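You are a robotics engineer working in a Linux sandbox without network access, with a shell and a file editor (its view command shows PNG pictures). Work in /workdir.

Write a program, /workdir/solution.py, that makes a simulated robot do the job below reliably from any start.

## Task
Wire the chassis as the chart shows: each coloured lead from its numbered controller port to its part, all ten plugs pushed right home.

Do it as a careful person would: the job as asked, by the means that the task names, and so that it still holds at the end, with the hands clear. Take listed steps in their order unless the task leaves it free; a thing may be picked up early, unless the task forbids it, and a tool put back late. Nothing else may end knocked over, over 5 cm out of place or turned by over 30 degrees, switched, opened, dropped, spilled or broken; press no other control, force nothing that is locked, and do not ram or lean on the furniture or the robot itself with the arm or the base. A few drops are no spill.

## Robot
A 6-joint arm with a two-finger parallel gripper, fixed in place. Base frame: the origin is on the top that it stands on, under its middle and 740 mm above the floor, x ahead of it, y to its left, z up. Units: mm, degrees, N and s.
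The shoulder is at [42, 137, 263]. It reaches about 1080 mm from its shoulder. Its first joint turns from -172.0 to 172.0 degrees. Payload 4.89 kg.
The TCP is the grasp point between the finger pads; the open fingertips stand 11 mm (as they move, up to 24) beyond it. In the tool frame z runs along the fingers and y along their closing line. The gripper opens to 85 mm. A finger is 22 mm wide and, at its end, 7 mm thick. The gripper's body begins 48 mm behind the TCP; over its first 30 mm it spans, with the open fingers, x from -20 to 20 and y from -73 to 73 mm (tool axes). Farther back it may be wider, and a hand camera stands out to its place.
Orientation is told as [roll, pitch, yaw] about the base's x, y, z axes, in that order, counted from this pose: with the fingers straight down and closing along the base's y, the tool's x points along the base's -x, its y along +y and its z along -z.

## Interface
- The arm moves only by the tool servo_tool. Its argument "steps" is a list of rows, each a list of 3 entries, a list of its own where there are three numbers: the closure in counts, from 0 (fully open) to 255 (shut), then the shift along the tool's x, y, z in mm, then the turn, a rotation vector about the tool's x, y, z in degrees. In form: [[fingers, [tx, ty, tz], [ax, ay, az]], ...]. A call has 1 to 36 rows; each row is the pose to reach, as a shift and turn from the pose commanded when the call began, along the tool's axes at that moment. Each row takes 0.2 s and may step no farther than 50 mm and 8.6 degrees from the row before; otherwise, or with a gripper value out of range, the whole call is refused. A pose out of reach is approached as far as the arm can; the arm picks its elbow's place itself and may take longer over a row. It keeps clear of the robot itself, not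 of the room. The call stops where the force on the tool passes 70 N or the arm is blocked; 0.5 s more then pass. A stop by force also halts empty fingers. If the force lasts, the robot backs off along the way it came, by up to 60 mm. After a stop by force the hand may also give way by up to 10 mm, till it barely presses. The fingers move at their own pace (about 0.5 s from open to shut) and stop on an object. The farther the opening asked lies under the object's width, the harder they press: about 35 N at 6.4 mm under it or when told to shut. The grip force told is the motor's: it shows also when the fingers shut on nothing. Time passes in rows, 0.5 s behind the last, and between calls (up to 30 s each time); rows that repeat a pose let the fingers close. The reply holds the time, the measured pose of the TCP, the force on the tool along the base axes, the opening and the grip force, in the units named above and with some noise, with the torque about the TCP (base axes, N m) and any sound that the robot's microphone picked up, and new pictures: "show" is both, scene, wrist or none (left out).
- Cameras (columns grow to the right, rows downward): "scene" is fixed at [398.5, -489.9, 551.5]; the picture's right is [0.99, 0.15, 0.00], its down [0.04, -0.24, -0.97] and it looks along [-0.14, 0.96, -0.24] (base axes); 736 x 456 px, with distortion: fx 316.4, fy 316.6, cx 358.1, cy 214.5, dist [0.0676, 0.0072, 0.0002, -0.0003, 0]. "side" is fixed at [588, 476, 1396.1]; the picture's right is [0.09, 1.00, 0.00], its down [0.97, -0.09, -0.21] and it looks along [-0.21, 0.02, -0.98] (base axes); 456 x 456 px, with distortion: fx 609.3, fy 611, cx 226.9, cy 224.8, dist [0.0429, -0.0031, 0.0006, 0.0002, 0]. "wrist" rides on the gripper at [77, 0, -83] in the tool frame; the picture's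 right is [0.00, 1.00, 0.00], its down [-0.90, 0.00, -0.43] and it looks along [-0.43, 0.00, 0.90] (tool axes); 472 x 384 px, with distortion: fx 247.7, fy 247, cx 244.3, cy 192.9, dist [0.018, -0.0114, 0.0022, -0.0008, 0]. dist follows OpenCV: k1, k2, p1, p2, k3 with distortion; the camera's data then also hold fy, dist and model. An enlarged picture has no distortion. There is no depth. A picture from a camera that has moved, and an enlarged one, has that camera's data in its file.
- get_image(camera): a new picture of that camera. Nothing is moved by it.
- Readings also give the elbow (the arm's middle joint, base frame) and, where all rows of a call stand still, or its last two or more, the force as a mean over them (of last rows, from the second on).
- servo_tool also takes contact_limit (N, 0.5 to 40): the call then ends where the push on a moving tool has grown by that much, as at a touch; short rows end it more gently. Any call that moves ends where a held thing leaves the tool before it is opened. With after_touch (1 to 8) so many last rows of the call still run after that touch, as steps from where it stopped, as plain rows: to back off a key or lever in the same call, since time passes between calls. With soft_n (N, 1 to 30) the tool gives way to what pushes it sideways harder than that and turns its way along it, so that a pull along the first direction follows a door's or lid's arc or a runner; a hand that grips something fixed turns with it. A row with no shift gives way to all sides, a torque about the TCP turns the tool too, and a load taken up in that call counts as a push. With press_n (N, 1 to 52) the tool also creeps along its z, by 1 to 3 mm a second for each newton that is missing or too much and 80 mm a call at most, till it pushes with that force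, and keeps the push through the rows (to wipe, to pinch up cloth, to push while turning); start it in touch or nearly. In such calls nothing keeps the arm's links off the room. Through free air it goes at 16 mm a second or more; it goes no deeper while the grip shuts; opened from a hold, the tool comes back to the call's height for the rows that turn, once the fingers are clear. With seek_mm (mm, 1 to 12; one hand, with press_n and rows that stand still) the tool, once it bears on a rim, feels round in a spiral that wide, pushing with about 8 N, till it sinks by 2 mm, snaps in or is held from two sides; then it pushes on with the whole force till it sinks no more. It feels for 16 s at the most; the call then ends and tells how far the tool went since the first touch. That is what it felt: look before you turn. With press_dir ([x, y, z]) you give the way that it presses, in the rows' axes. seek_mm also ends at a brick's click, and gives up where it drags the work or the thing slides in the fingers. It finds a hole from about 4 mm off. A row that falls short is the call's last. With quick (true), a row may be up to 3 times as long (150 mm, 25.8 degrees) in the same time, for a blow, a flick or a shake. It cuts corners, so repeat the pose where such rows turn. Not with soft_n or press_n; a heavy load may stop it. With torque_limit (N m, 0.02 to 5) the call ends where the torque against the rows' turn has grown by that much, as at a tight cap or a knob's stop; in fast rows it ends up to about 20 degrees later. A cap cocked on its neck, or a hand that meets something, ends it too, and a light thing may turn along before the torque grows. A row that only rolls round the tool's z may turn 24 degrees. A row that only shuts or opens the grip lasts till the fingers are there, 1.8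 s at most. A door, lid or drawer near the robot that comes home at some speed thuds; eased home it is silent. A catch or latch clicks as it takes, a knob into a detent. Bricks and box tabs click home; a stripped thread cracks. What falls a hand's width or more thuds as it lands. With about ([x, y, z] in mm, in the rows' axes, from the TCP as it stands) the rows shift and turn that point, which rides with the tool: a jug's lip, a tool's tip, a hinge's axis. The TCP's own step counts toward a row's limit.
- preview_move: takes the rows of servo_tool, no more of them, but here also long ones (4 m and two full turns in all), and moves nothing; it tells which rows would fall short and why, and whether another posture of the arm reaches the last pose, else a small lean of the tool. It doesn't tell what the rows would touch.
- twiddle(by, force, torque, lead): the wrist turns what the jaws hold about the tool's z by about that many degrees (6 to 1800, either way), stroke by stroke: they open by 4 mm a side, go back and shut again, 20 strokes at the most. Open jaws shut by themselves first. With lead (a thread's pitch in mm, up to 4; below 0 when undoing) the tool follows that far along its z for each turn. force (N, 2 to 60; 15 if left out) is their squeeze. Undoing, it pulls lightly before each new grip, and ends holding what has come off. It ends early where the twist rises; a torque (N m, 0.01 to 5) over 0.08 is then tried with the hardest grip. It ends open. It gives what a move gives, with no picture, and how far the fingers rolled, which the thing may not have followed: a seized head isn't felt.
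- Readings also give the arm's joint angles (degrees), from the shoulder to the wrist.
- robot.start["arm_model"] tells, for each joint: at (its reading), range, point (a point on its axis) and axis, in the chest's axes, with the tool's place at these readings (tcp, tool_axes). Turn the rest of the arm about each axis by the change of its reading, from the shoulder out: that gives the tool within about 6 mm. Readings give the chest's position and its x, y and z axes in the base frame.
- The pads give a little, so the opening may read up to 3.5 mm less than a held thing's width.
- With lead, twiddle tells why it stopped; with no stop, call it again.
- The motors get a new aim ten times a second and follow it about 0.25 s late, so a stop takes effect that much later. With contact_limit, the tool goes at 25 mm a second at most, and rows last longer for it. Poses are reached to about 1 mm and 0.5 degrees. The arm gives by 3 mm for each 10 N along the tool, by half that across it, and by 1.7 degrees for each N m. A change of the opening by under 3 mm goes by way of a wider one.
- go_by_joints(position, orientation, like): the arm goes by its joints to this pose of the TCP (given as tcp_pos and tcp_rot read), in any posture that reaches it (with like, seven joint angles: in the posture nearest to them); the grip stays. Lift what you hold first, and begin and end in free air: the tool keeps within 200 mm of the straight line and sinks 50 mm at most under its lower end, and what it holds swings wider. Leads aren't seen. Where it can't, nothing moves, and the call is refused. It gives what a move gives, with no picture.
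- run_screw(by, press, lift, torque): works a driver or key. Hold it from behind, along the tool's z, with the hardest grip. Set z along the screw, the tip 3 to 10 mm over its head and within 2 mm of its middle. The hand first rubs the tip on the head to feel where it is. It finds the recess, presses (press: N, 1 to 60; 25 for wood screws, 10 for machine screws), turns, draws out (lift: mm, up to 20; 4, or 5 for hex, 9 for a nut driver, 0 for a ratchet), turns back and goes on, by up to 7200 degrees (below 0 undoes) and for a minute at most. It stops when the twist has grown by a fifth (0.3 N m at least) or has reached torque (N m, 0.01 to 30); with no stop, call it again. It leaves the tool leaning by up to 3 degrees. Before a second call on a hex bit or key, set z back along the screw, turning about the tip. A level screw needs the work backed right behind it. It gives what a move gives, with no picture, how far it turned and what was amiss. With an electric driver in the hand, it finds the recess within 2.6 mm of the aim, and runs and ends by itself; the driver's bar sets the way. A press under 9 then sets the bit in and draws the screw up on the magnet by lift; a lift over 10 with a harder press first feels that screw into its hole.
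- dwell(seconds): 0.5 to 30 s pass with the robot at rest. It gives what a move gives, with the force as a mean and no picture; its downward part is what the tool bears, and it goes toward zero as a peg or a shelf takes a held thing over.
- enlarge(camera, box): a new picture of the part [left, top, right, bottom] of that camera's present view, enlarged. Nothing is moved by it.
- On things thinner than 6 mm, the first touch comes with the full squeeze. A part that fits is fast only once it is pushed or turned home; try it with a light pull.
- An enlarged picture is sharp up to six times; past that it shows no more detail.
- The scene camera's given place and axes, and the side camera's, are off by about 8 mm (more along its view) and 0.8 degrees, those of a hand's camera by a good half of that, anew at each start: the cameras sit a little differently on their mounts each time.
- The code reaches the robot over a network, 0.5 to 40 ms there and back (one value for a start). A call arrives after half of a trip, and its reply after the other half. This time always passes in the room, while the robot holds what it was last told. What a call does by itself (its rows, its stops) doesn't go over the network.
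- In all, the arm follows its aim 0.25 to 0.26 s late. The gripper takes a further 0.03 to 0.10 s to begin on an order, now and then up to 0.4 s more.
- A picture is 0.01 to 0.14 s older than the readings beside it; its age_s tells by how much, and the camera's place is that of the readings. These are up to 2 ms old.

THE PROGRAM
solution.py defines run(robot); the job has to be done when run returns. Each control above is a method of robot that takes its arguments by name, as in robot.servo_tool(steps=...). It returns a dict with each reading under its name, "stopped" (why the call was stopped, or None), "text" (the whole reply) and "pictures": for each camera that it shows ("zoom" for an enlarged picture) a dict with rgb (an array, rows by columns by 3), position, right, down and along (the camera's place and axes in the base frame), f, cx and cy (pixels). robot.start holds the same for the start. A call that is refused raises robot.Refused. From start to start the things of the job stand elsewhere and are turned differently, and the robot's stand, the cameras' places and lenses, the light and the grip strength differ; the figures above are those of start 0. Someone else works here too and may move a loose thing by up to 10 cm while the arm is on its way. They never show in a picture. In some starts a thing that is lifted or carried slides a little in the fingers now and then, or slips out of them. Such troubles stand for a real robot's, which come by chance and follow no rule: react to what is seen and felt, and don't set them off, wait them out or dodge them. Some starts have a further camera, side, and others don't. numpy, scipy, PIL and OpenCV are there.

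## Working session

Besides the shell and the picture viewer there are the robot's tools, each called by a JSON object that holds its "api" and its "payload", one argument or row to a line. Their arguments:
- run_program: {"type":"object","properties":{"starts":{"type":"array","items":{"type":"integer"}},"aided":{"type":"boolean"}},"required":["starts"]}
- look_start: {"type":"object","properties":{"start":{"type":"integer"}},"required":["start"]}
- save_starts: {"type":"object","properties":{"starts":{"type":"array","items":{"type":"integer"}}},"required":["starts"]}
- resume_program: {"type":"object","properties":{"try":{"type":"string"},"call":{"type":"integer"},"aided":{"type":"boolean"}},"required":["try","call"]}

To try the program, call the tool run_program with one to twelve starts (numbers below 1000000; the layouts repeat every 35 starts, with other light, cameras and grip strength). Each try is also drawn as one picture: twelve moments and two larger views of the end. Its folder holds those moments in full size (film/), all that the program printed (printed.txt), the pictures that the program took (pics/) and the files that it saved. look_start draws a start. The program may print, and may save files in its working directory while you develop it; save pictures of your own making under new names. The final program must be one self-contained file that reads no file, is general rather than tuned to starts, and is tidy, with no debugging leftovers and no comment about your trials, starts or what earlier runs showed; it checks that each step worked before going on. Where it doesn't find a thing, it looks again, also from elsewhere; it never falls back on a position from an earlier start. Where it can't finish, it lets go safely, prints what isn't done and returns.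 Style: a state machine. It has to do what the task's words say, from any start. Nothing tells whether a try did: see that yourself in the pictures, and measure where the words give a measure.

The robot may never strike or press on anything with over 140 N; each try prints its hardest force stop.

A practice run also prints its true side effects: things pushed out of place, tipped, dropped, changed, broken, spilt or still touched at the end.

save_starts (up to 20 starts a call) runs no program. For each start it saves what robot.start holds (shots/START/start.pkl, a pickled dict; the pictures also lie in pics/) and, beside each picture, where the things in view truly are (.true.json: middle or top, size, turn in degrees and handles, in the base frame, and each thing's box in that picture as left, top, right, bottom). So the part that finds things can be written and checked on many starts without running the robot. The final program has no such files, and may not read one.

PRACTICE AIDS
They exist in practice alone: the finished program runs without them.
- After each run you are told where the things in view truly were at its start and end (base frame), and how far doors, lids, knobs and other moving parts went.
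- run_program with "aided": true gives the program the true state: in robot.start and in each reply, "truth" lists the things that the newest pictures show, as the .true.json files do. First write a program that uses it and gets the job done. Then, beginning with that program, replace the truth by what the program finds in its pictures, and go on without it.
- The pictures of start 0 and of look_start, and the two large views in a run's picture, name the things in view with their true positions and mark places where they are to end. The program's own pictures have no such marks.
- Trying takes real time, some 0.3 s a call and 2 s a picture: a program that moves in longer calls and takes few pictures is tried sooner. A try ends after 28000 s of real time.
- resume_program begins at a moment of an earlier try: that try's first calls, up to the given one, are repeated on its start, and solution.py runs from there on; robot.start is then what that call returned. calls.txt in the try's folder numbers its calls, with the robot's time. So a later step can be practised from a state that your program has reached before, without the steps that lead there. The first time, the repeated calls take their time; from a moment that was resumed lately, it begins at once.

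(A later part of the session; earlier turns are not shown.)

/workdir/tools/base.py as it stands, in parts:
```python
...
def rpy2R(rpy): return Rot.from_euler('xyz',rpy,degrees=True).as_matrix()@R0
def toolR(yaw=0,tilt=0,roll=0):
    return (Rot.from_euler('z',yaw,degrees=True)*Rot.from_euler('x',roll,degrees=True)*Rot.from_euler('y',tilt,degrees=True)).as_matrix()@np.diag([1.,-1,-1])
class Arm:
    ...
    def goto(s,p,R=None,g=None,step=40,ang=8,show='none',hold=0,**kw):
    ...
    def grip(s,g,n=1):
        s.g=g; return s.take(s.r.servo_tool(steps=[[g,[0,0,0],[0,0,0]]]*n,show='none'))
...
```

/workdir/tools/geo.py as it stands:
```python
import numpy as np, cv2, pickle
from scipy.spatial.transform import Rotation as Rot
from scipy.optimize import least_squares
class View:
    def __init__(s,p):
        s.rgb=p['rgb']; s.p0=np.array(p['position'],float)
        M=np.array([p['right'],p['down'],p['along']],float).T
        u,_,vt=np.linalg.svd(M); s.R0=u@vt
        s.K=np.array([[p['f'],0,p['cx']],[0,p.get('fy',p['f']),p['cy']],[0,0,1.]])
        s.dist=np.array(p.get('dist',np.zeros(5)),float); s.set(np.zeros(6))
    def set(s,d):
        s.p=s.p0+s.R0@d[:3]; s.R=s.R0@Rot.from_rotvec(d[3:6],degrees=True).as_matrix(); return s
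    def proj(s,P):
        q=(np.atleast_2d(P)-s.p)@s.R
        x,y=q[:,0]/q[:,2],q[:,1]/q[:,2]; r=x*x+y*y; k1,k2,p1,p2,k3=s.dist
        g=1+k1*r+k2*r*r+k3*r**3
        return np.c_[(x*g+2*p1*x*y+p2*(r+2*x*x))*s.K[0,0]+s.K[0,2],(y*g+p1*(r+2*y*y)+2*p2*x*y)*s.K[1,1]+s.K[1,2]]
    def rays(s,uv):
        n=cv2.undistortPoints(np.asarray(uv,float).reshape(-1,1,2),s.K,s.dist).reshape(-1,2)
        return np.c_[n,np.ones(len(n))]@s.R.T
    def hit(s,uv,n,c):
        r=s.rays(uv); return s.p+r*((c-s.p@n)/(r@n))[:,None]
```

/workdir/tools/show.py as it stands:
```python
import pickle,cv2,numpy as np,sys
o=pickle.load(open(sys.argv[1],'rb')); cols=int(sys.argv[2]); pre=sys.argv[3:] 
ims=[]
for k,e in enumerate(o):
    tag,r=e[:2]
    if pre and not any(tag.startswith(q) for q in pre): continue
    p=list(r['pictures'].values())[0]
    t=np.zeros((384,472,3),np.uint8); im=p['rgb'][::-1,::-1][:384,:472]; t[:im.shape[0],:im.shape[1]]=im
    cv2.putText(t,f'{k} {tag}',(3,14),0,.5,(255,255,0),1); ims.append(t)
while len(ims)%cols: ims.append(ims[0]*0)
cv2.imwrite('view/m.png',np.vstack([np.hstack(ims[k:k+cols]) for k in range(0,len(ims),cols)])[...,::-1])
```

View /workdir/view/m.png

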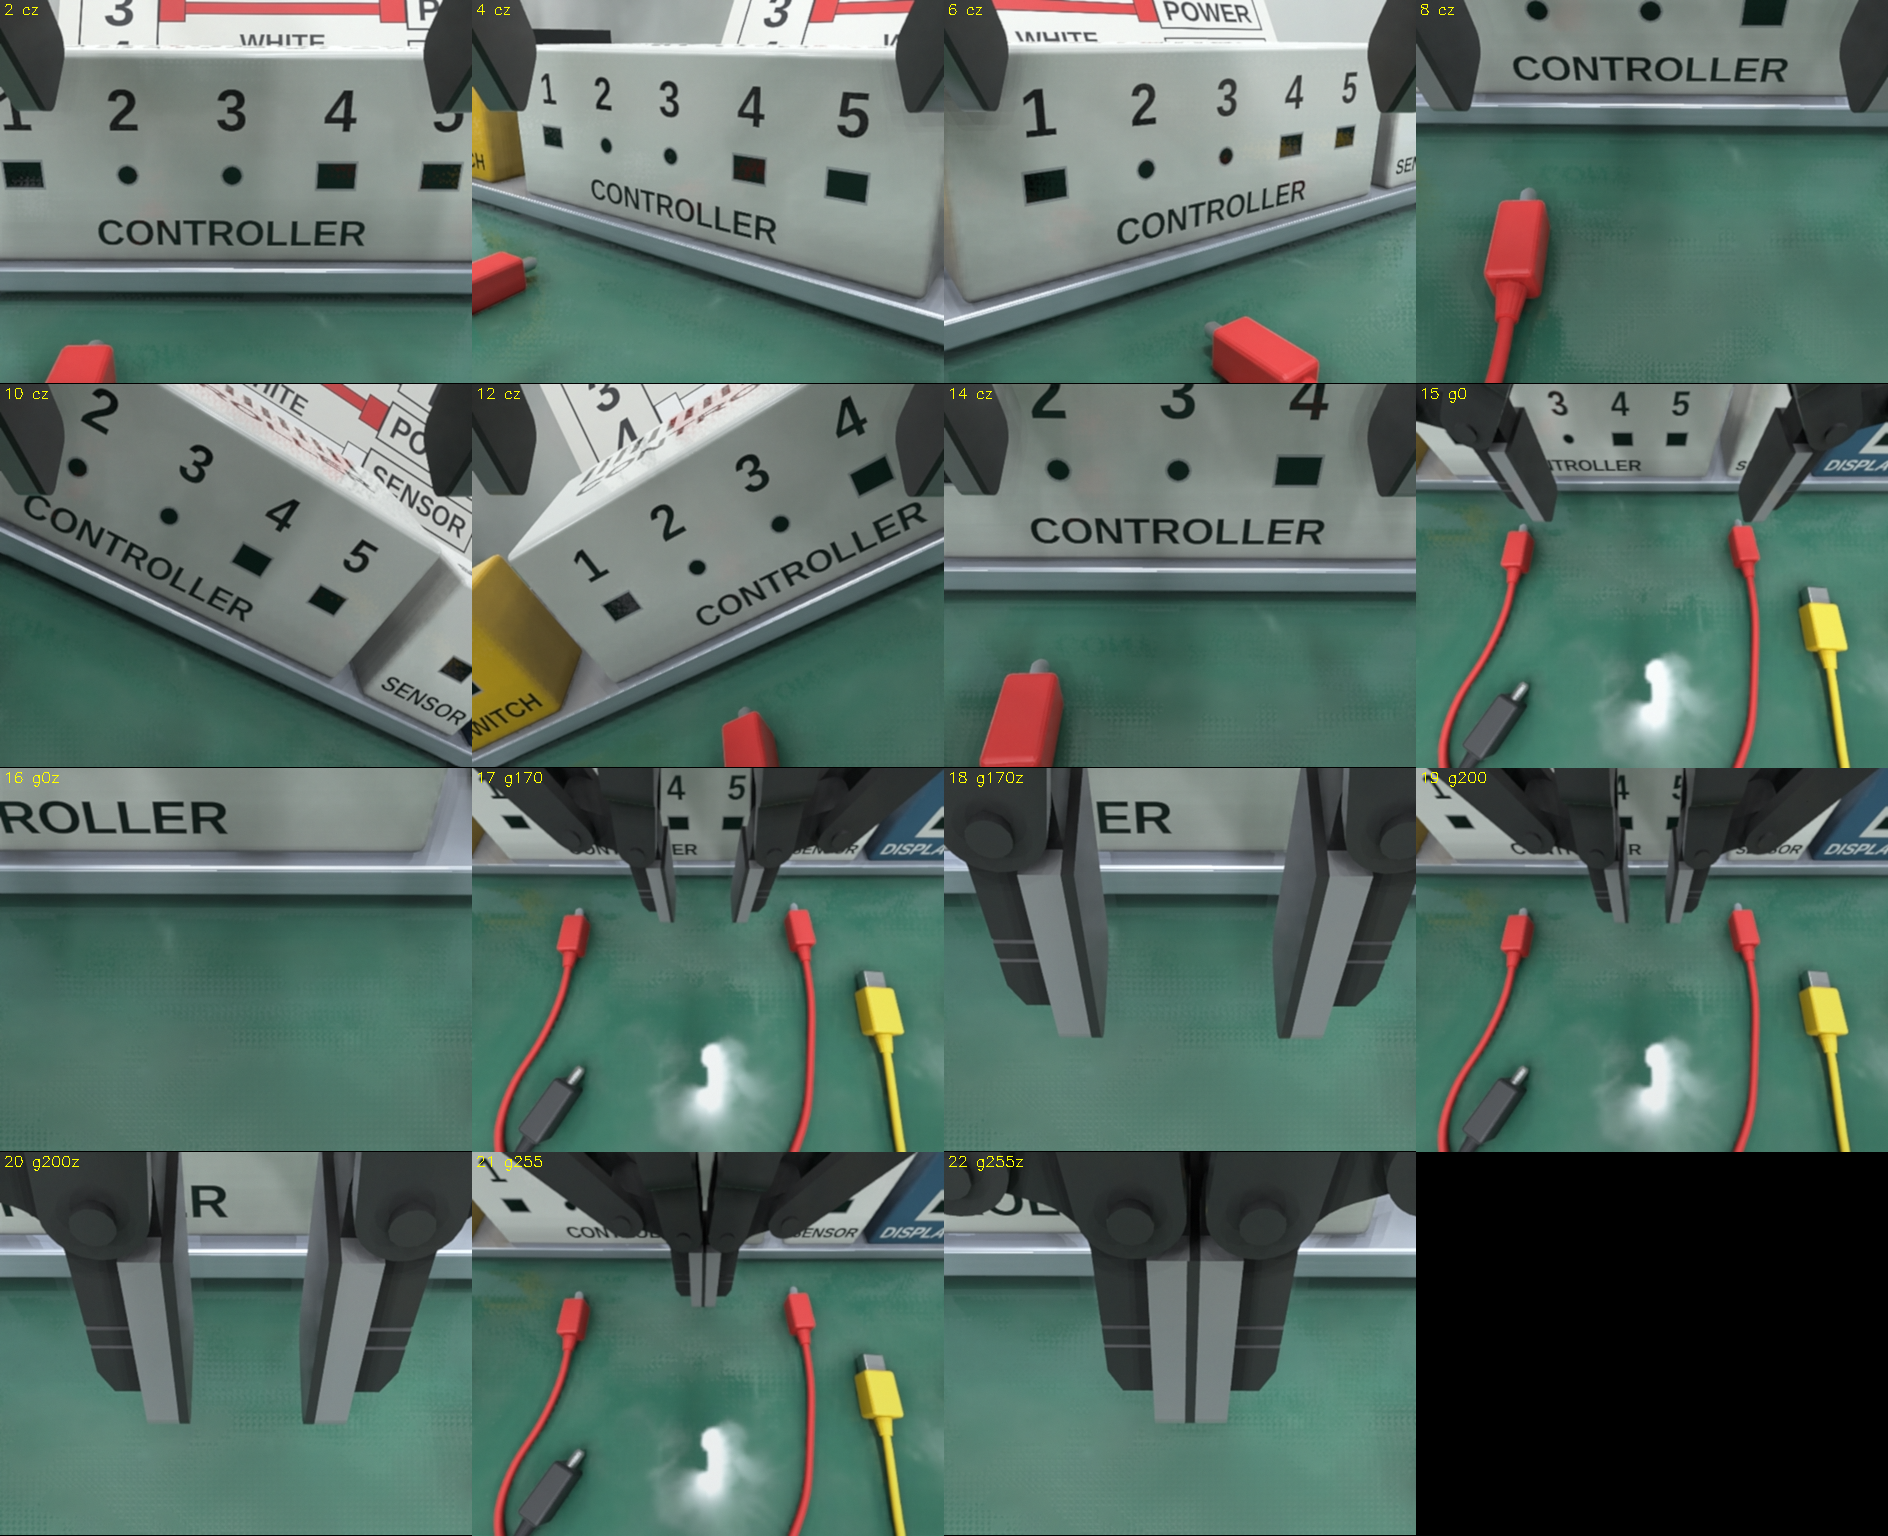

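```bash
cd /workdir; cat > tools/t2.py <<'E'
import sys; sys.path.insert(0,'tools')
from geo import *
np.set_printoptions(precision=2,suppress=True,linewidth=160)
o=pickle.load(open('runs/005_start0/out.pkl','rb'))+pickle.load(open('runs/006_start0/out.pkl','rb'))[:15]
V=[View(list(r['pictures'].values())[0]) for t,r,l in o]
S=np.array([-242,-160,-72,-36,0,36,72,143,213,293.])
def socks(c): return np.c_[c[0]-S*np.sin(np.radians(c[3])),c[1]+S*np.cos(np.radians(c[3])),S*0+c[2]]
obs=[]
for j,v in enumerate(V):
    g=v.rgb.max(2).astype(np.float32)
    k=int(v.K[0,0]/247*9)*2+1
    cl=cv2.morphologyEx(g,cv2.MORPH_CLOSE,np.ones((k,k)))
    m=((g<.55*cl)&(cl>90)).astype(np.uint8)
    n,lab,st,ce=cv2.connectedComponentsWithStats(m)
    uv=v.set(np.r_[0,0,0,.68,.35,-.2]).proj(socks([217,497.7,50.5,0]))
    for i in range(1,n):
        a=st[i,4]
        if a<12 or st[i,0]==0 or st[i,0]+st[i,2]>=472 or st[i,1]==0 or st[i,1]+st[i,3]>=383: continue
        pts=np.argwhere(lab==i)[:,::-1]; h=cv2.convexHull(pts); mm=np.zeros_like(m); cv2.fillConvexPoly(mm,h,1)
        if a/mm.sum()>.88:
            d=np.linalg.norm(uv-ce[i],axis=1); q=d.argmin()
            if d[q]<v.K[0,0]/25: obs.append((j,q,ce[i]))
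for free in (0,1,2):
    def res(x):
        P=socks(x[:4]); out=[]
        for j,q,c in obs:
            v=V[j].set(x[4:10]); u=v.proj(P[q])[0]; cc=v.K[:2,2]
            if free>1: u=cc+(u-cc)*(1+x[12])
            if free and v.K[0,0]>300: u=u+x[10:12]
            out.append(u-c)
        return np.concatenate(out+[x[10:]*1e-3])
    x=least_squares(res,np.r_[217,497.7,50.5,0,np.zeros(9)],loss='soft_l1',f_scale=.3); print(x.x,x.x[12],np.median(abs(x.fun)),x.fun.std(),len(obs))
    print(np.sqrt(np.diag(np.linalg.inv(x.jac.T@x.jac)))*.2)
r=x.fun[:-3].reshape(-1,2); J=np.array([a[0] for a in obs])
for j in sorted(set(J)): print(j,o[j][0],(J==j).sum(),r[J==j].mean(0),r[J==j].std(0))
for t,r,l in o[15:]:
    v=View(list(r['pictures'].values())[0]); R=Rot.from_euler('xyz',l['tcp_rot'],degrees=True).as_matrix()@np.diag([-1.,1,-1]); print(R.T@(v.p0-l['tcp_pos']),(R.T@v.R0)[:,2]*100, v.K[0,0],v.K[:2,2],v.rgb.shape)
E
python3 tools/t2.py
```

```text
[213.77 496.66  48.28   0.1    1.49  -1.91   3.99   0.36   0.22  -0.2    0.     0.     0.  ] 0.0 0.19541687333426694 0.2980605502950787 128
[  0.04   0.06   0.05   0.02   0.09   0.11   0.05   0.03   0.02   0.01 200.   200.   200.  ]
[213.76 496.67  48.29   0.09   1.73  -1.66   3.96   0.39   0.19  -0.19   0.48   0.57   0.  ] 0.0 0.14016711541111704 0.25187865314713337 128
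[  0.04   0.06   0.05   0.02   0.11   0.11   0.05   0.03   0.02   0.01   0.07   0.07 200.  ]
[213.78 496.67  48.3    0.09   1.72  -1.65   4.24   0.4    0.19  -0.19   0.48   0.57  -0.  ] -0.0017100657847887925 0.14307393640405053 0.25123137988230915 128
[0.04 0.06 0.05 0.02 0.11 0.11 0.23 0.03 0.02 0.01 0.07 0.07 0.  ]
0 w 8 [ 0.64 -0.27] [0.14 0.15]
1 c240 2 [-0.02  0.19] [0.17 0.03]
2 c240z 1 [-0.09  0.2 ] [0. 0.]
3 c330 4 [-0.08 -0.32] [0.09 0.16]
4 c330z 2 [ 0.05 -0.43] [0.01 0.08]
5 c420 6 [0.06 0.02] [0.14 0.12]
6 c420z 2 [ 0.31 -0.18] [0.09 0.19]
7 c510 6 [-0.06 -0.15] [0.13 0.14]
8 c510z 4 [-0.32 -0.14] [0.15 0.04]
9 c600 6 [-0.22  0.03] [0.1  0.11]
10 c600z 3 [-0.33 -0.13] [0.03 0.11]
11 c690 4 [-0.21 -0.01] [0.11 0.19]
12 c690z 2 [-0.09 -0.16] [0.   0.19]
13 c780 3 [-0.2   0.19] [0.06 0.08]
14 c780z 2 [-0.23  0.01] [0.07 0.04]
15 w 8 [0.2  0.04] [0.09 0.16]
16 c 6 [-0.01 -0.  ] [0.09 0.09]
17 cz 5 [0.09 0.14] [0.08 0.21]
18 c 6 [-0.07  0.15] [0.14 0.08]
19 cz 5 [0.13 0.22] [0.22 0.08]
20 c 7 [-0.05 -0.12] [0.12 0.09]
21 cz 5 [ 0.02 -0.42] [0.13 0.09]
22 c 3 [ 0.47 -0.23] [0.06 0.08]
23 cz 1 [ 0.84 -0.43] [0. 0.]
24 c 7 [-0.13  0.09] [0.21 0.05]
25 cz 4 [0.05 0.13] [0.09 0.04]
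26 c 6 [0.09 0.34] [0.05 0.11]
27 cz 4 [0.15 0.47] [0.09 0.09]
28 c 3 [-0.07  0.19] [0.05 0.08]
29 cz 3 [-0.1   0.12] [0.07 0.17]
[ 76.27   1.11 -83.31] [-43.05   0.06  90.26] 247.7 [244.3 192.9] (384, 472, 3)
[ 76.23   1.   -83.16] [-42.97   0.03  90.3 ] 247.7 [244.3 192.9] (384, 472, 3)
[ 76.23   1.   -83.16] [-42.97   0.02  90.3 ] 493.8 [236.1 165.7] (383, 472, 3)
[ 75.48   0.77 -82.83] [-42.87  -0.01  90.34] 247.7 [244.3 192.9] (384, 472, 3)
[ 75.48   0.77 -82.83] [-42.87  -0.03  90.34] 493.8 [236.1 165.7] (383, 472, 3)
[ 76.66   1.01 -83.73] [-43.04   0.03  90.26] 247.7 [244.3 192.9] (384, 472, 3)
[ 76.66   1.01 -83.73] [-43.04   0.04  90.27] 493.8 [236.1 165.7] (383, 472, 3)
[ 76.45   1.05 -83.74] [-42.95   0.02  90.31] 247.7 [244.3 192.9] (384, 472, 3)
[ 76.54   1.05 -83.77] [-42.94   0.01  90.31] 493.8 [236.1 165.7] (383, 472, 3)
[ 76.16   0.76 -83.7 ] [-43.04   0.08  90.27] 247.7 [244.3 192.9] (384, 472, 3)
[ 76.16   0.76 -83.7 ] [-43.04   0.08  90.26] 493.8 [236.1 165.7] (383, 472, 3)
[ 76.86   1.17 -82.93] [-42.95  -0.02  90.3 ] 247.7 [244.3 192.9] (384, 472, 3)
[ 76.86   1.17 -82.93] [-42.96  -0.02  90.3 ] 493.8 [236.1 165.7] (383, 472, 3)
[ 76.32   1.38 -83.32] [-42.93   0.01  90.32] 247.7 [244.3 192.9] (384, 472, 3)
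[ 76.32   1.38 -83.32] [-42.93   0.    90.32] 493.8 [236.1 165.7] (383, 472, 3)
```

```bash
cd /workdir; cat >> tools/t2.py <<'E'
print('-----')
A=[];B=[];info=[]
oo=o+pickle.load(open('runs/006_start0/out.pkl','rb'))[15:]
for t,r,l in oo:
    v=View(list(r['pictures'].values())[0]); R=Rot.from_euler('xyz',l['tcp_rot'],degrees=True).as_matrix()@np.diag([-1.,1,-1])
    if v.K[0,0]<300: A.append(np.c_[R,np.eye(3)]); B.append(v.p0-l['tcp_pos']); print(t,l['tcp_pos'],v.p0-l['tcp_pos']-R@[77,0,-83],Rot.from_matrix(R.T@v.R0).as_rotvec(degrees=True), list(r.keys()))
s=np.linalg.lstsq(np.vstack(A),np.concatenate(B),rcond=None)[0]; print(s,(np.vstack(A)@s-np.concatenate(B)).reshape(-1,3).std(0))
Rc=np.array([[0,1,0],[-.9025,0,-.4307],[-.4307,0,.9025]]).T
for v,(t,r,l) in zip(V,o):
    R=Rot.from_euler('xyz',l['tcp_rot'],degrees=True).as_matrix()@np.diag([-1.,1,-1]); v.p0=l['tcp_pos']+R@[77,0,-83]; v.R0=R@Rc
free=1
x=least_squares(res,np.r_[217,497.7,50.5,0,np.zeros(9)],loss='soft_l1',f_scale=.3); print(x.x,x.x[12],np.median(abs(x.fun)),x.fun.std(),len(obs))
r=x.fun[:-3].reshape(-1,2); J=np.array([a[0] for a in obs])
for j in sorted(set(J)): print(j,o[j][0],(J==j).sum(),r[J==j].mean(0),r[J==j].std(0))
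for i in range(35):
    s=pickle.load(open(f'shots/{i}/start.pkl','rb')); v=View(s['pictures']['wrist']);R=Rot.from_euler('xyz',s['tcp_rot'],degrees=True).as_matrix()@np.diag([-1.,1,-1])
    if i<12: print(i,v.p0-s['tcp_pos']-R@[77,0,-83],Rot.from_matrix(R.T@v.R0).as_rotvec(degrees=True),v.K[[0,1,0,1],[0,1,2,2]],v.dist, np.array(s['arm_model']['tcp'])+s['chest position']-s['tcp_pos'])
E
python3 tools/t2.py | sed -n '/-----/,$p'
```

```text
-----
w [330.7, 499.1, 150.0] [-0.41 -1.29  0.72] [-19.96 -20.04  88.32] ['stopped', 'text', 'taken', 'pictures']
c240 [269.6, 239.6, 91.8] [-0.43 -0.97  0.56] [-19.99 -19.95  88.33] ['stopped', 'text', 'taken', 'pictures']
c330 [271.7, 329.8, 91.8] [-0.62 -1.38  0.76] [-19.9  -20.06  88.29] ['stopped', 'text', 'taken', 'pictures']
c420 [271.9, 419.8, 90.6] [-0.32 -1.04  0.66] [-19.99 -19.96  88.28] ['stopped', 'text', 'taken', 'pictures']
c510 [270.3, 510.2, 89.3] [-0.32 -1.34  0.76] [-19.93 -20.02  88.31] ['stopped', 'text', 'taken', 'pictures']
c600 [270.4, 599.8, 89.6] [-0.32 -1.2   0.56] [-20.01 -19.98  88.29] ['stopped', 'text', 'taken', 'pictures']
c690 [270.4, 691.5, 88.5] [-0.12 -1.14  0.96] [-19.95 -19.96  88.32] ['stopped', 'text', 'taken', 'pictures']
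c780 [270.1, 779.5, 86.9] [-0.31 -1.24  0.67] [-19.99 -20.01  88.28] ['stopped', 'text', 'taken', 'pictures']
w [331.0, 499.4, 148.4] [-0.36 -1.11  0.71] [-20.   -19.98  88.27] ['stopped', 'text', 'taken', 'truth', 'pictures']
c [269.1, 501.1, 91.2] [-0.44 -1.    0.66] [-19.95 -19.95  88.29] ['stopped', 'text', 'taken', 'truth', 'pictures']
c [272.1, 559.0, 90.5] [-0.54 -1.31  0.96] [-19.89 -19.92  88.34] ['stopped', 'text', 'taken', 'truth', 'pictures']
c [268.0, 440.6, 89.2] [-0.36 -0.98  0.75] [-19.98 -19.99  88.28] ['stopped', 'text', 'taken', 'truth', 'pictures']
c [270.2, 500.9, 70.0] [-0.34 -1.06  0.86] [-19.94 -19.95  88.3 ] ['stopped', 'text', 'taken', 'truth', 'pictures']
c [280.8, 498.9, 99.2] [-0.29 -1.19  0.54] [-20.   -19.97  88.26] ['stopped', 'text', 'taken', 'truth', 'pictures']
c [279.4, 500.1, 101.1] [-0.15 -0.99  0.61] [-19.94 -19.96  88.38] ['stopped', 'text', 'taken', 'truth', 'pictures']
c [250.1, 500.3, 74.0] [-0.48 -1.38  0.57] [-19.93 -19.94  88.34] ['stopped', 'text', 'taken', 'truth', 'pictures']
g0 [289.5, 550.4, 81.1] [-0.2 -1.2  0.6] [-19.96 -19.98  88.28] ['stopped', 'text', 'taken', 'truth', 'pictures']
g170 [289.5, 550.4, 81.0] [-0.2 -1.2  0.6] [-19.98 -19.99  88.28] ['stopped', 'text', 'taken', 'truth', 'pictures']
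g200 [289.5, 550.4, 80.9] [-0.2 -1.2  0.6] [-19.98 -19.99  88.28] ['stopped', 'text', 'taken', 'truth', 'pictures']
g255 [290.0, 550.5, 80.8] [-0.2 -1.1  0.6] [-19.98 -19.99  88.28] ['stopped', 'text', 'taken', 'truth', 'pictures']
[ 76.9   -0.03 -82.82  -0.16  -1.2    0.78] [0.12 0.12 0.12]
[213.95 497.85  48.     0.08   1.8   -1.41   3.99   0.38   0.17  -0.28   0.59   0.6    0.  ] 0.0 0.13766648163445439 0.23580565307152326 128
0 w 8 [ 0.55 -0.13] [0.1  0.14]
1 c240 2 [-0.12 -0.02] [0.09 0.01]
2 c240z 1 [-0.14 -0.02] [0. 0.]
3 c330 4 [-0.16 -0.  ] [0.09 0.11]
4 c330z 2 [-0.19  0.14] [0.23 0.01]
5 c420 6 [ 0.05 -0.01] [0.09 0.12]
6 c420z 2 [ 0.31 -0.06] [0.06 0.2 ]
7 c510 6 [-0.09 -0.04] [0.17 0.14]
8 c510z 4 [-0.03  0.11] [0.19 0.04]
9 c600 6 [-0.02 -0.02] [0.06 0.1 ]
10 c600z 3 [ 0.06 -0.22] [0.04 0.11]
11 c690 4 [-0.25  0.21] [0.14 0.16]
12 c690z 2 [-0.25  0.47] [0.13 0.18]
13 c780 3 [-0.08  0.3 ] [0.02 0.07]
14 c780z 2 [-0.13  0.47] [0.04 0.01]
15 w 8 [0.29 0.12] [0.07 0.16]
16 c 6 [-0.2  -0.12] [0.05 0.09]
17 cz 5 [-0.28 -0.06] [0.06 0.22]
18 c 6 [-0.26  0.14] [0.13 0.13]
19 cz 5 [-0.26  0.25] [0.23 0.1 ]
20 c 7 [-0.06  0.05] [0.14 0.07]
21 cz 5 [ 0.14 -0.02] [0.16 0.05]
22 c 3 [ 0.26 -0.12] [0.01 0.07]
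23 cz 1 [ 0.46 -0.35] [0. 0.]
24 c 7 [-0.09 -0.07] [0.22 0.05]
25 cz 4 [ 0.23 -0.17] [0.11 0.04]
26 c 6 [0.09 0.06] [0.24 0.14]
27 cz 4 [-0.03 -0.09] [0.09 0.14]
28 c 3 [ 0.21 -0.07] [0.05 0.04]
29 cz 3 [ 0.5  -0.37] [0.04 0.23]
0 [-0.3 -1.5  0.9] [-20.08 -19.93  88.36] [247.7 247.  244.3 192.9] [ 0.02 -0.01  0.   -0.    0.  ] [ 0.1 -0.6  0.3]
1 [ 1.   -0.03  0.7 ] [-19.97 -19.94  88.38] [247.7 247.  244.3 192.9] [ 0.02 -0.01  0.   -0.    0.  ] [ 0.2 -0.4  0. ]
2 [-0.6 -0.8  0.6] [-19.96 -19.97  88.29] [247.7 247.  244.3 192.9] [ 0.02 -0.01  0.   -0.    0.  ] [ 0.  -0.2  0.1]
3 [ 0.5 -1.1  0.8] [-20.02 -19.86  88.32] [247.7 247.  244.3 192.9] [ 0.02 -0.01  0.   -0.    0.  ] [ 0.3 -0.3  0.4]
4 [-1.2  0.2  0.7] [-20.1  -20.    88.39] [247.7 247.  244.3 192.9] [ 0.02 -0.01  0.   -0.    0.  ] [ 0.  -0.3  0.2]
5 [-0.2  0.4  0.2] [-19.88 -19.92  88.45] [247.7 247.  244.3 192.9] [ 0.02 -0.01  0.   -0.    0.  ] [ 0.  -0.4 -0.3]
6 [-0.6 -0.6  0.3] [-20.11 -19.97  88.24] [247.7 247.  244.3 192.9] [ 0.02 -0.01  0.   -0.    0.  ] [ 0.  -0.6 -0.1]
7 [ 1.9  0.2 -0.9] [-20.01 -19.94  88.33] [247.7 247.  244.3 192.9] [ 0.02 -0.01  0.   -0.    0.  ] [ 0.2 -0.2  0. ]
8 [ 1.3 -0.3  0.6] [-19.97 -19.97  88.38] [247.7 247.  244.3 192.9] [ 0.02 -0.01  0.   -0.    0.  ] [0.2 0.1 0.1]
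9 [-0.3  1.1  0.4] [-19.9  -20.15  88.49] [247.7 247.  244.3 192.9] [ 0.02 -0.01  0.   -0.    0.  ] [-0.1 -0.2  0. ]
10 [-0.7 -0.2  0.6] [-20.02 -19.98  88.51] [247.7 247.  244.3 192.9] [ 0.02 -0.01  0.   -0.    0.  ] [0.2 0.  0.1]
11 [0.1 1.2 0.4] [-19.94 -19.99  88.36] [247.7 247.  244.3 192.9] [ 0.02 -0.01  0.   -0.    0.  ] [ 0.2 -0.1 -0.2]
```

```bash
cd /workdir; cat >> tools/base.py <<'E'
S=dict(zip(['FAN','SWITCH',1,2,3,4,5,'SENSOR','DISPLAY','POWER'],[-242,-160,-72,-36,0,36,72,143,213,293.]))
def sock(k,c=(213.95,497.85,48.0,0.08)):
    return np.array([c[0]-S[k]*np.sin(np.radians(c[3])),c[1]+S[k]*np.cos(np.radians(c[3])),c[2]])
def hd(y): return np.array([np.cos(np.radians(y)),np.sin(np.radians(y)),0])
def tr(r,name): return [(t['centre'],t.get('yaw'),t.get('tilt')) for t in r['truth'] if t['name']==name]
E
cat tools/base.py > solution.py; cat >> solution.py <<'E'
def run(robot):
    a=Arm(robot); out=[]
    def shot(tag,zoom=None,full=True):
        if full: r=robot.get_image(camera='wrist'); out.append((tag,r,a.last))
        for z in zoom or []:
            r=robot.enlarge(camera='wrist',box=z); out.append((tag+'z',r,a.last))
        return r
    def side(tag):
        r=robot.get_image(camera='side'); out.append((tag,r,a.last)); print(tr(r,'yellow plug'),tr(r,'red plug'))
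    r=a.goto([400,400,300],rpy2R([0,0,90]))
    r=a.goto([400,500,200],rpy2R([0,0,180]))
    c=np.array([329,658,0.]); psi=-5
    R=toolR(psi,20); p=c+hd(psi)*8
    a.goto(p+[0,0,60],R,g=160); a.goto(p+[0,0,60],R); shot('above',[[166,100,322,227]])
    a.goto(p+[0,0,27.5],R,step=10,contact_limit=5); a.st('down'); shot('down',[[184,170,302,266]],False)
    a.grip(255); a.st('grip'); shot('grip',[[184,170,302,266]],False)
    a.goto(a.p+[0,0,60],step=20); a.st('up'); shot('up',[[184,170,302,266]])
    s=sock('SWITCH'); R=toolR(0,20)
    a.goto([330,s[1],100],R,step=20); a.st('over'); side('over')
    g=s+[8+25.5+10,0,20.5]
    a.goto(g,R,step=20); a.goto(g,R); a.st('pre'); shot('pre',[[184,170,302,266]]); side('pre')
    for k in range(14):
        a.goto(a.p+[-2,0,0],hold=2); a.st('in')
        if np.linalg.norm(a.last['force'])>25: break
    shot('in',[[184,170,302,266]])
    pickle.dump(out,open('out.pkl','wb'))
E
```

```text
(no output)
```

{"api": "run_program", "payload": {
  "starts": [0],
  "aided": true
}}

```text
start 0: the program ran to its end; ended at 35 s after 36 calls; force stops 0; side effects: ch yellow lead a is still touched; picture: runs/007_start0/film.png
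truly, at the start (base frame, mm): yellow lead middle [416.0, 686.0, 3.0]; yellow plug middle [329.0, 658.0, 7.0], turned 85.0 degrees; yellow plug middle [334.0, 728.0, 7.0], turned 85.0 degrees; black lead middle [445.0, 373.0, 3.0]; black plug middle [329.0, 375.0, 7.0], turned 61.0 degrees; black plug middle [383.0, 471.0, 7.0], turned 61.0 degrees; red lead middle [386.0, 528.0, 3.0]; red plug middle [278.0, 460.0, 7.0], turned 92.0 degrees; red plug middle [272.0, 620.0, 7.0], turned 92.0 degrees; white lead middle [427.0, 197.0, 3.0]; white plug middle [349.0, 145.0, 7.0], turned 102.0 degrees; white plug middle [333.0, 213.0, 7.0], turned 102.0 degrees; blue lead middle [383.0, 866.0, 3.0]; blue plug middle [298.0, 805.0, 7.0], turned 103.0 degrees; blue plug middle [281.0, 884.0, 7.0], turned 103.0 degrees
truly, at the end (base frame, mm): yellow lead middle [355.0, 377.0, 23.0]; yellow plug middle [226.0, 338.0, 48.0], turned 90.0 degrees; yellow plug middle [404.0, 499.0, 8.0], turned 3.0 degrees; black lead middle [445.0, 373.0, 3.0]; black plug middle [329.0, 375.0, 7.0], turned 61.0 degrees; black plug middle [382.0, 469.0, 7.0], turned 60.0 degrees; red lead middle [387.0, 526.0, 3.0]; red plug middle [278.0, 460.0, 7.0], turned 92.0 degrees; red plug middle [272.0, 619.0, 7.0], turned 89.0 degrees; white lead middle [427.0, 197.0, 3.0]; white plug middle [349.0, 145.0, 7.0], turned 102.0 degrees; white plug middle [333.0, 213.0, 7.0], turned 102.0 degrees; blue lead middle [383.0, 866.0, 3.0]; blue plug middle [298.0, 805.0, 7.0], turned 103.0 degrees; blue plug middle [281.0, 884.0, 7.0], turned 103.0 degrees; wiring chart middle [-83.0, 567.0, 133.0], turned 90.0 degrees
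, 0.02, 0.0] w 16.6 34.4 None []
[([320.0, 339.0, 80.0], 90.0, 93), ([383.0, 494.0, 9.0], 37.0, 87)] [([278.0, 460.0, 7.0], 92.0, 90), ([272.0, 619.0, 7.0], 89.0, 90)]
pre 18.9 [257.6, 338.3, 67.8] [-0.3, -20.0, -179.5] F [0.3, -0.2, -0.3] T [-0.03, 0.03, -0.05] w 16.6 35.1 None []
[([248.0, 338.0, 47.0], 90.0, 93), ([396.0, 499.0, 8.0], 14.0, 85)] [([278.0, 460.0, 7.0], 92.0, 90), ([272.0, 619.0, 7.0], 89.0, 90)]
in 20.1 [255.7, 337.9, 67.6] [-0.3, -20.1, -179.5] F [-0.3, -0.3, 0.7] T [-0.01, 0.0, -0.02] w 16.6 35.3 None ['mean force: [0.11, -0.03, 0.12]']
in 21.2 [254.0, 337.8, 68.3] [-0.3, -20.1, -179.5] F [0.3, -1.2, -0.7] T [0.02, 0.01, 0.02] w 16.6 34.8 None ['mean force: [-0.25, -0.15, -0.09]']
in 22.3 [251.8, 338.4, 68.1] [-0.3, -20.1, -179.5] F [-0.9, 0.1, 0.6] T [-0.01, -0.02, -0.01] w 16.6 34.6 None ['mean force: [-0.18, -0.01, -0.34]']
in 23.4 [249.7, 337.9, 69.1] [-0.3, -20.1, -179.5] F [-0.6, 0.6, -0.4] T [0.01, 0.01, 0.01] w 16.6 34.5 None ['mean force: [0.07, -0.11, -0.09]']
in 24.6 [247.8, 337.7, 69.1] [-0.3, -20.1, -179.5] F [0.0, -1.1, 0.2] T [0.02, -0.05, -0.04] w 16.6 34.4 None ['mean force: [0.29, 0.01, -0.42]']
in 25.7 [245.5, 338.2, 68.3] [-0.3, -19.9, -179.5] F [2.4, 0.9, -0.7] T [0.01, -0.07, 0.01] w 16.6 34.6 None ['mean force: [2.23, 0.33, -1.17]']
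in 26.8 [242.7, 338.1, 68.4] [-0.3, -20.0, -179.5] F [0.9, -0.5, -0.5] T [-0.03, -0.06, -0.01] w 16.6 34.8 None ['mean force: [2.25, -0.02, -2.13]']
in 27.9 [242.0, 338.4, 68.6] [-0.2, -19.6, -179.4] F [5.3, -2.0, -4.1] T [0.0, -0.18, 0.05] w 16.6 35.0 None ['mean force: [5.09, -2.06, -3.31]']
in 29.0 [241.1, 338.7, 68.6] [-0.2, -19.4, -179.4] F [7.9, -1.8, -3.3] T [-0.03, -0.3, 0.08] w 16.6 34.7 None ['mean force: [7.57, -2.02, -4.58]']
in 30.1 [240.6, 338.3, 68.6] [-0.2, -19.3, -179.4] F [9.6, -2.8, -2.2] T [-0.09, -0.3, 0.07] w 16.6 34.3 None ['mean force: [10.06, -2.72, -2.51]']
in 31.2 [239.6, 338.6, 68.8] [-0.2, -19.1, -179.4] F [12.5, -3.5, -2.2] T [-0.05, -0.32, 0.07] w 16.6 35.0 None ['mean force: [12.28, -3.01, -3.06]']
in 32.3 [237.0, 338.4, 68.8] [-0.2, -19.3, -179.4] F [9.6, -2.1, -2.0] T [-0.05, -0.29, 0.08] w 16.6 35.2 None ['mean force: [9.67, -2.12, -2.45]', 'heard: snap']
in 33.5 [235.6, 338.4, 69.0] [-0.2, -18.9, -179.5] F [15.0, -2.3, -2.4] T [-0.09, -0.41, 0.0] w 16.6 35.0 None ['mean force: [14.27, -3.03, -2.81]']
in 34.6 [235.3, 338.3, 69.3] [-0.2, -18.5, -179.6] F [18.9, -2.4, -5.0] T [-0.05, -0.58, -0.03] w 16.6 34.8 None ['mean force: [19.35, -2.43, -4.32]']
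```

```bash
cd /workdir; d=$(ls -d runs/*|tail -1); cut -c1-250 $d/printed.txt; python3 tools/show.py $d/out.pkl 4
```

```text
down 10.9 [337.5, 657.7, 28.2] [0.0, -20.1, 175.1] F [-0.3, 0.0, 0.4] T [-0.02, 0.01, -0.01] w 32.0 0.1 None []
grip 11.8 [337.6, 657.7, 28.2] [0.0, -20.1, 175.1] F [0.2, -0.1, -0.1] T [0.03, 0.03, 0.0] w 17.4 35.5 None ['mean force: [-0.11, 0.13, -0.35]']
up 13.1 [338.9, 657.3, 87.7] [0.0, -20.1, 175.1] F [-0.5, -0.5, -0.2] T [0.01, 0.06, 0.0] w 17.4 34.9 None []
over 16.9 [329.2, 338.6, 101.0] [0.2, -20.4, 179.8] F [0.5, 0.0, 0.6] T [-0.01, 0.02, 0.0] w 16.6 34.4 None []
[([320.0, 339.0, 80.0], 90.0, 93), ([383.0, 494.0, 9.0], 37.0, 87)] [([278.0, 460.0, 7.0], 92.0, 90), ([272.0, 619.0, 7.0], 89.0, 90)]
pre 18.9 [257.6, 338.3, 67.8] [-0.3, -20.0, -179.5] F [0.3, -0.2, -0.3] T [-0.03, 0.03, -0.05] w 16.6 35.1 None []
[([248.0, 338.0, 47.0], 90.0, 93), ([396.0, 499.0, 8.0], 14.0, 85)] [([278.0, 460.0, 7.0], 92.0, 90), ([272.0, 619.0, 7.0], 89.0, 90)]
in 20.1 [255.7, 337.9, 67.6] [-0.3, -20.1, -179.5] F [-0.3, -0.3, 0.7] T [-0.01, 0.0, -0.02] w 16.6 35.3 None ['mean force: [0.11, -0.03, 0.12]']
in 21.2 [254.0, 337.8, 68.3] [-0.3, -20.1, -179.5] F [0.3, -1.2, -0.7] T [0.02, 0.01, 0.02] w 16.6 34.8 None ['mean force: [-0.25, -0.15, -0.09]']
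in 22.3 [251.8, 338.4, 68.1] [-0.3, -20.1, -179.5] F [-0.9, 0.1, 0.6] T [-0.01, -0.02, -0.01] w 16.6 34.6 None ['mean force: [-0.18, -0.01, -0.34]']
in 23.4 [249.7, 337.9, 69.1] [-0.3, -20.1, -179.5] F [-0.6, 0.6, -0.4] T [0.01, 0.01, 0.01] w 16.6 34.5 None ['mean force: [0.07, -0.11, -0.09]']
in 24.6 [247.8, 337.7, 69.1] [-0.3, -20.1, -179.5] F [0.0, -1.1, 0.2] T [0.02, -0.05, -0.04] w 16.6 34.4 None ['mean force: [0.29, 0.01, -0.42]']
in 25.7 [245.5, 338.2, 68.3] [-0.3, -19.9, -179.5] F [2.4, 0.9, -0.7] T [0.01, -0.07, 0.01] w 16.6 34.6 None ['mean force: [2.23, 0.33, -1.17]']
in 26.8 [242.7, 338.1, 68.4] [-0.3, -20.0, -179.5] F [0.9, -0.5, -0.5] T [-0.03, -0.06, -0.01] w 16.6 34.8 None ['mean force: [2.25, -0.02, -2.13]']
in 27.9 [242.0, 338.4, 68.6] [-0.2, -19.6, -179.4] F [5.3, -2.0, -4.1] T [0.0, -0.18, 0.05] w 16.6 35.0 None ['mean force: [5.09, -2.06, -3.31]']
in 29.0 [241.1, 338.7, 68.6] [-0.2, -19.4, -179.4] F [7.9, -1.8, -3.3] T [-0.03, -0.3, 0.08] w 16.6 34.7 None ['mean force: [7.57, -2.02, -4.58]']
in 30.1 [240.6, 338.3, 68.6] [-0.2, -19.3, -179.4] F [9.6, -2.8, -2.2] T [-0.09, -0.3, 0.07] w 16.6 34.3 None ['mean force: [10.06, -2.72, -2.51]']
in 31.2 [239.6, 338.6, 68.8] [-0.2, -19.1, -179.4] F [12.5, -3.5, -2.2] T [-0.05, -0.32, 0.07] w 16.6 35.0 None ['mean force: [12.28, -3.01, -3.06]']
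in 32.3 [237.0, 338.4, 68.8] [-0.2, -19.3, -179.4] F [9.6, -2.1, -2.0] T [-0.05, -0.29, 0.08] w 16.6 35.2 None ['mean force: [9.67, -2.12, -2.45]', 'heard: snap']
in 33.5 [235.6, 338.4, 69.0] [-0.2, -18.9, -179.5] F [15.0, -2.3, -2.4] T [-0.09, -0.41, 0.0] w 16.6 35.0 None ['mean force: [14.27, -3.03, -2.81]']
in 34.6 [235.3, 338.3, 69.3] [-0.2, -18.5, -179.6] F [18.9, -2.4, -5.0] T [-0.05, -0.58, -0.03] w 16.6 34.8 None ['mean force: [19.35, -2.43, -4.32]']
```

View /workdir/view/m.png

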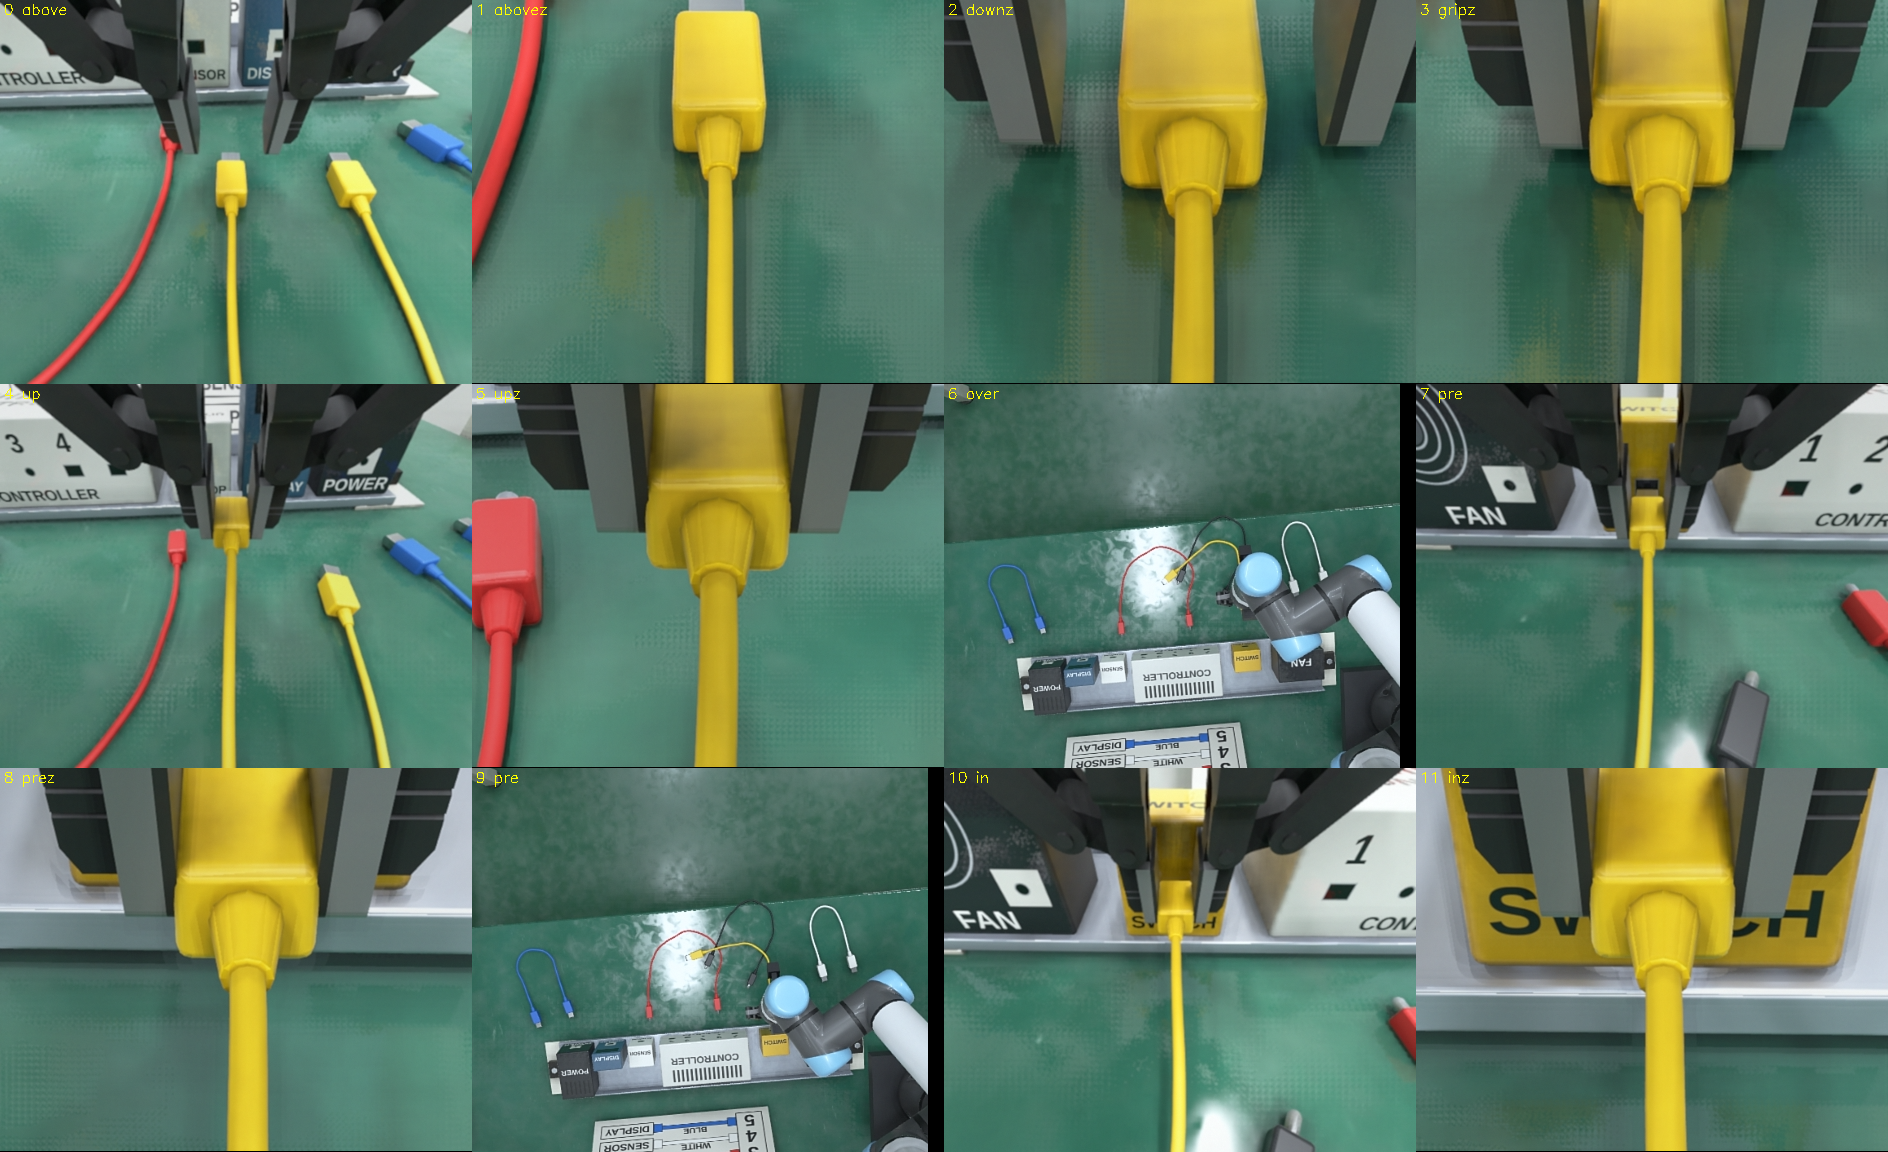

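```bash
cd /workdir; cat > tools/t3.py <<'E'
import sys; sys.path.insert(0,'tools')
from geo import *
np.set_printoptions(precision=2,suppress=True,linewidth=160)
o7=pickle.load(open('runs/007_start0/out.pkl','rb'))
for t,r,l in (o7[6],o7[9],o7[11]):
    print([x for x in r['truth'] if x['name'].startswith('yellow')])
o4=pickle.load(open('runs/004_start0/out.pkl','rb'))
def mk(r):
    v=View(list(r['pictures'].values())[0]); v.K[:2,2]-=.5
    return v.set(np.array([1.72,-1.66,3.96,.39-.116,.19+.116,-.19]))
# orthographic views at two heights with a mm grid
def ortho(v,c,ang,z,s=12):
    a=np.radians(ang); u=np.array([np.cos(a),np.sin(a),0]); w=np.array([-np.sin(a),np.cos(a),0])
    X,Y=np.meshgrid(np.arange(-32*s,32*s)/s,np.arange(-13*s,13*s)/s)
    P=np.array([c[0]-.2,c[1]-1.2,z+.3])+X[...,None]*u+Y[...,None]*w
    uv=v.proj(P.reshape(-1,3)).reshape(*X.shape,2).astype(np.float32)
    im=cv2.remap(v.rgb,uv[...,0],uv[...,1],cv2.INTER_CUBIC)
    for k in range(-30,31,5):
        cv2.line(im,((k+32)*s,0),((k+32)*s,2*s),(255,255,255),1); cv2.putText(im,str(k),((k+32)*s,3*s),0,.4,(255,255,255),1)
        for j in range(-10,11,5): cv2.circle(im,((k+32)*s,(j+13)*s),1,(255,0,255),-1)
    cv2.putText(im,f'z={z}',(5,25*s),0,.6,(255,255,255),1)
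    return im
print([t for t,r in o4])
rows=[]
for k,c,ang,zs in ((9,(329,658),-5,(13.5,10.5)),(9,(329,658),-5,(7,7)),(5,(329,375),-29,(13.5,7)),(5,(278,460),2,(13.5,7))):
    rows.append(np.hstack([ortho(mk(o4[k][1]),c,ang,z) for z in zs]))
cv2.imwrite('view/m.png',np.vstack(rows)[...,::-1])
E
python3 tools/t3.py
```

```text
[{'name': 'yellow lead', 'centre': [417.0, 383.0, 35.0], 'corners': [[343.0, 339.0, 79.0], [436.0, 344.0, 39.0], [451.0, 402.0, 14.0], [398.0, 475.0, 10.0]], 'top_z': 79.0}, {'name': 'yellow plug', 'centre': [320.0, 339.0, 80.0], 'size': [17.0, 14.0, 51.0], 'yaw': 90.0, 'tilt': 93, 'foot_top_z': [71.0, 88.0]}, {'name': 'yellow plug', 'centre': [383.0, 494.0, 9.0], 'size': [17.0, 14.0, 51.0], 'yaw': 37.0, 'tilt': 87, 'foot_top_z': [-1.0, 18.0]}]
[{'name': 'yellow lead', 'centre': [371.0, 376.0, 21.0], 'corners': [[272.0, 339.0, 46.0], [365.0, 335.0, 22.0], [413.0, 391.0, 10.0], [401.0, 476.0, 10.0]], 'top_z': 46.0}, {'name': 'yellow plug', 'centre': [248.0, 338.0, 47.0], 'size': [17.0, 14.0, 51.0], 'yaw': 90.0, 'tilt': 93, 'foot_top_z': [39.0, 55.0]}, {'name': 'yellow plug', 'centre': [396.0, 499.0, 8.0], 'size': [17.0, 14.0, 51.0], 'yaw': 14.0, 'tilt': 85, 'foot_top_z': [-1.0, 18.0]}]
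[{'name': 'yellow lead', 'centre': [355.0, 377.0, 23.0], 'corners': [[250.0, 339.0, 47.0], [250.0, 339.0, 47.0], [404.0, 447.0, 11.0], [405.0, 476.0, 10.0]], 'top_z': 47.0}, {'name': 'yellow plug', 'centre': [226.0, 338.0, 48.0], 'size': [17.0, 14.0, 51.0], 'yaw': 90.0, 'tilt': 91, 'foot_top_z': [40.0, 55.0]}, {'name': 'yellow plug', 'centre': [404.0, 499.0, 8.0], 'size': [17.0, 14.0, 51.0], 'yaw': 3.0, 'tilt': 85, 'foot_top_z': [-1.0, 17.0]}]
['a', 'b', 'c280', 'c280z', 'c400', 'c400z', 'c500', 'c500z', 'c650', 'c650z', 'c780', 'c780z']
```

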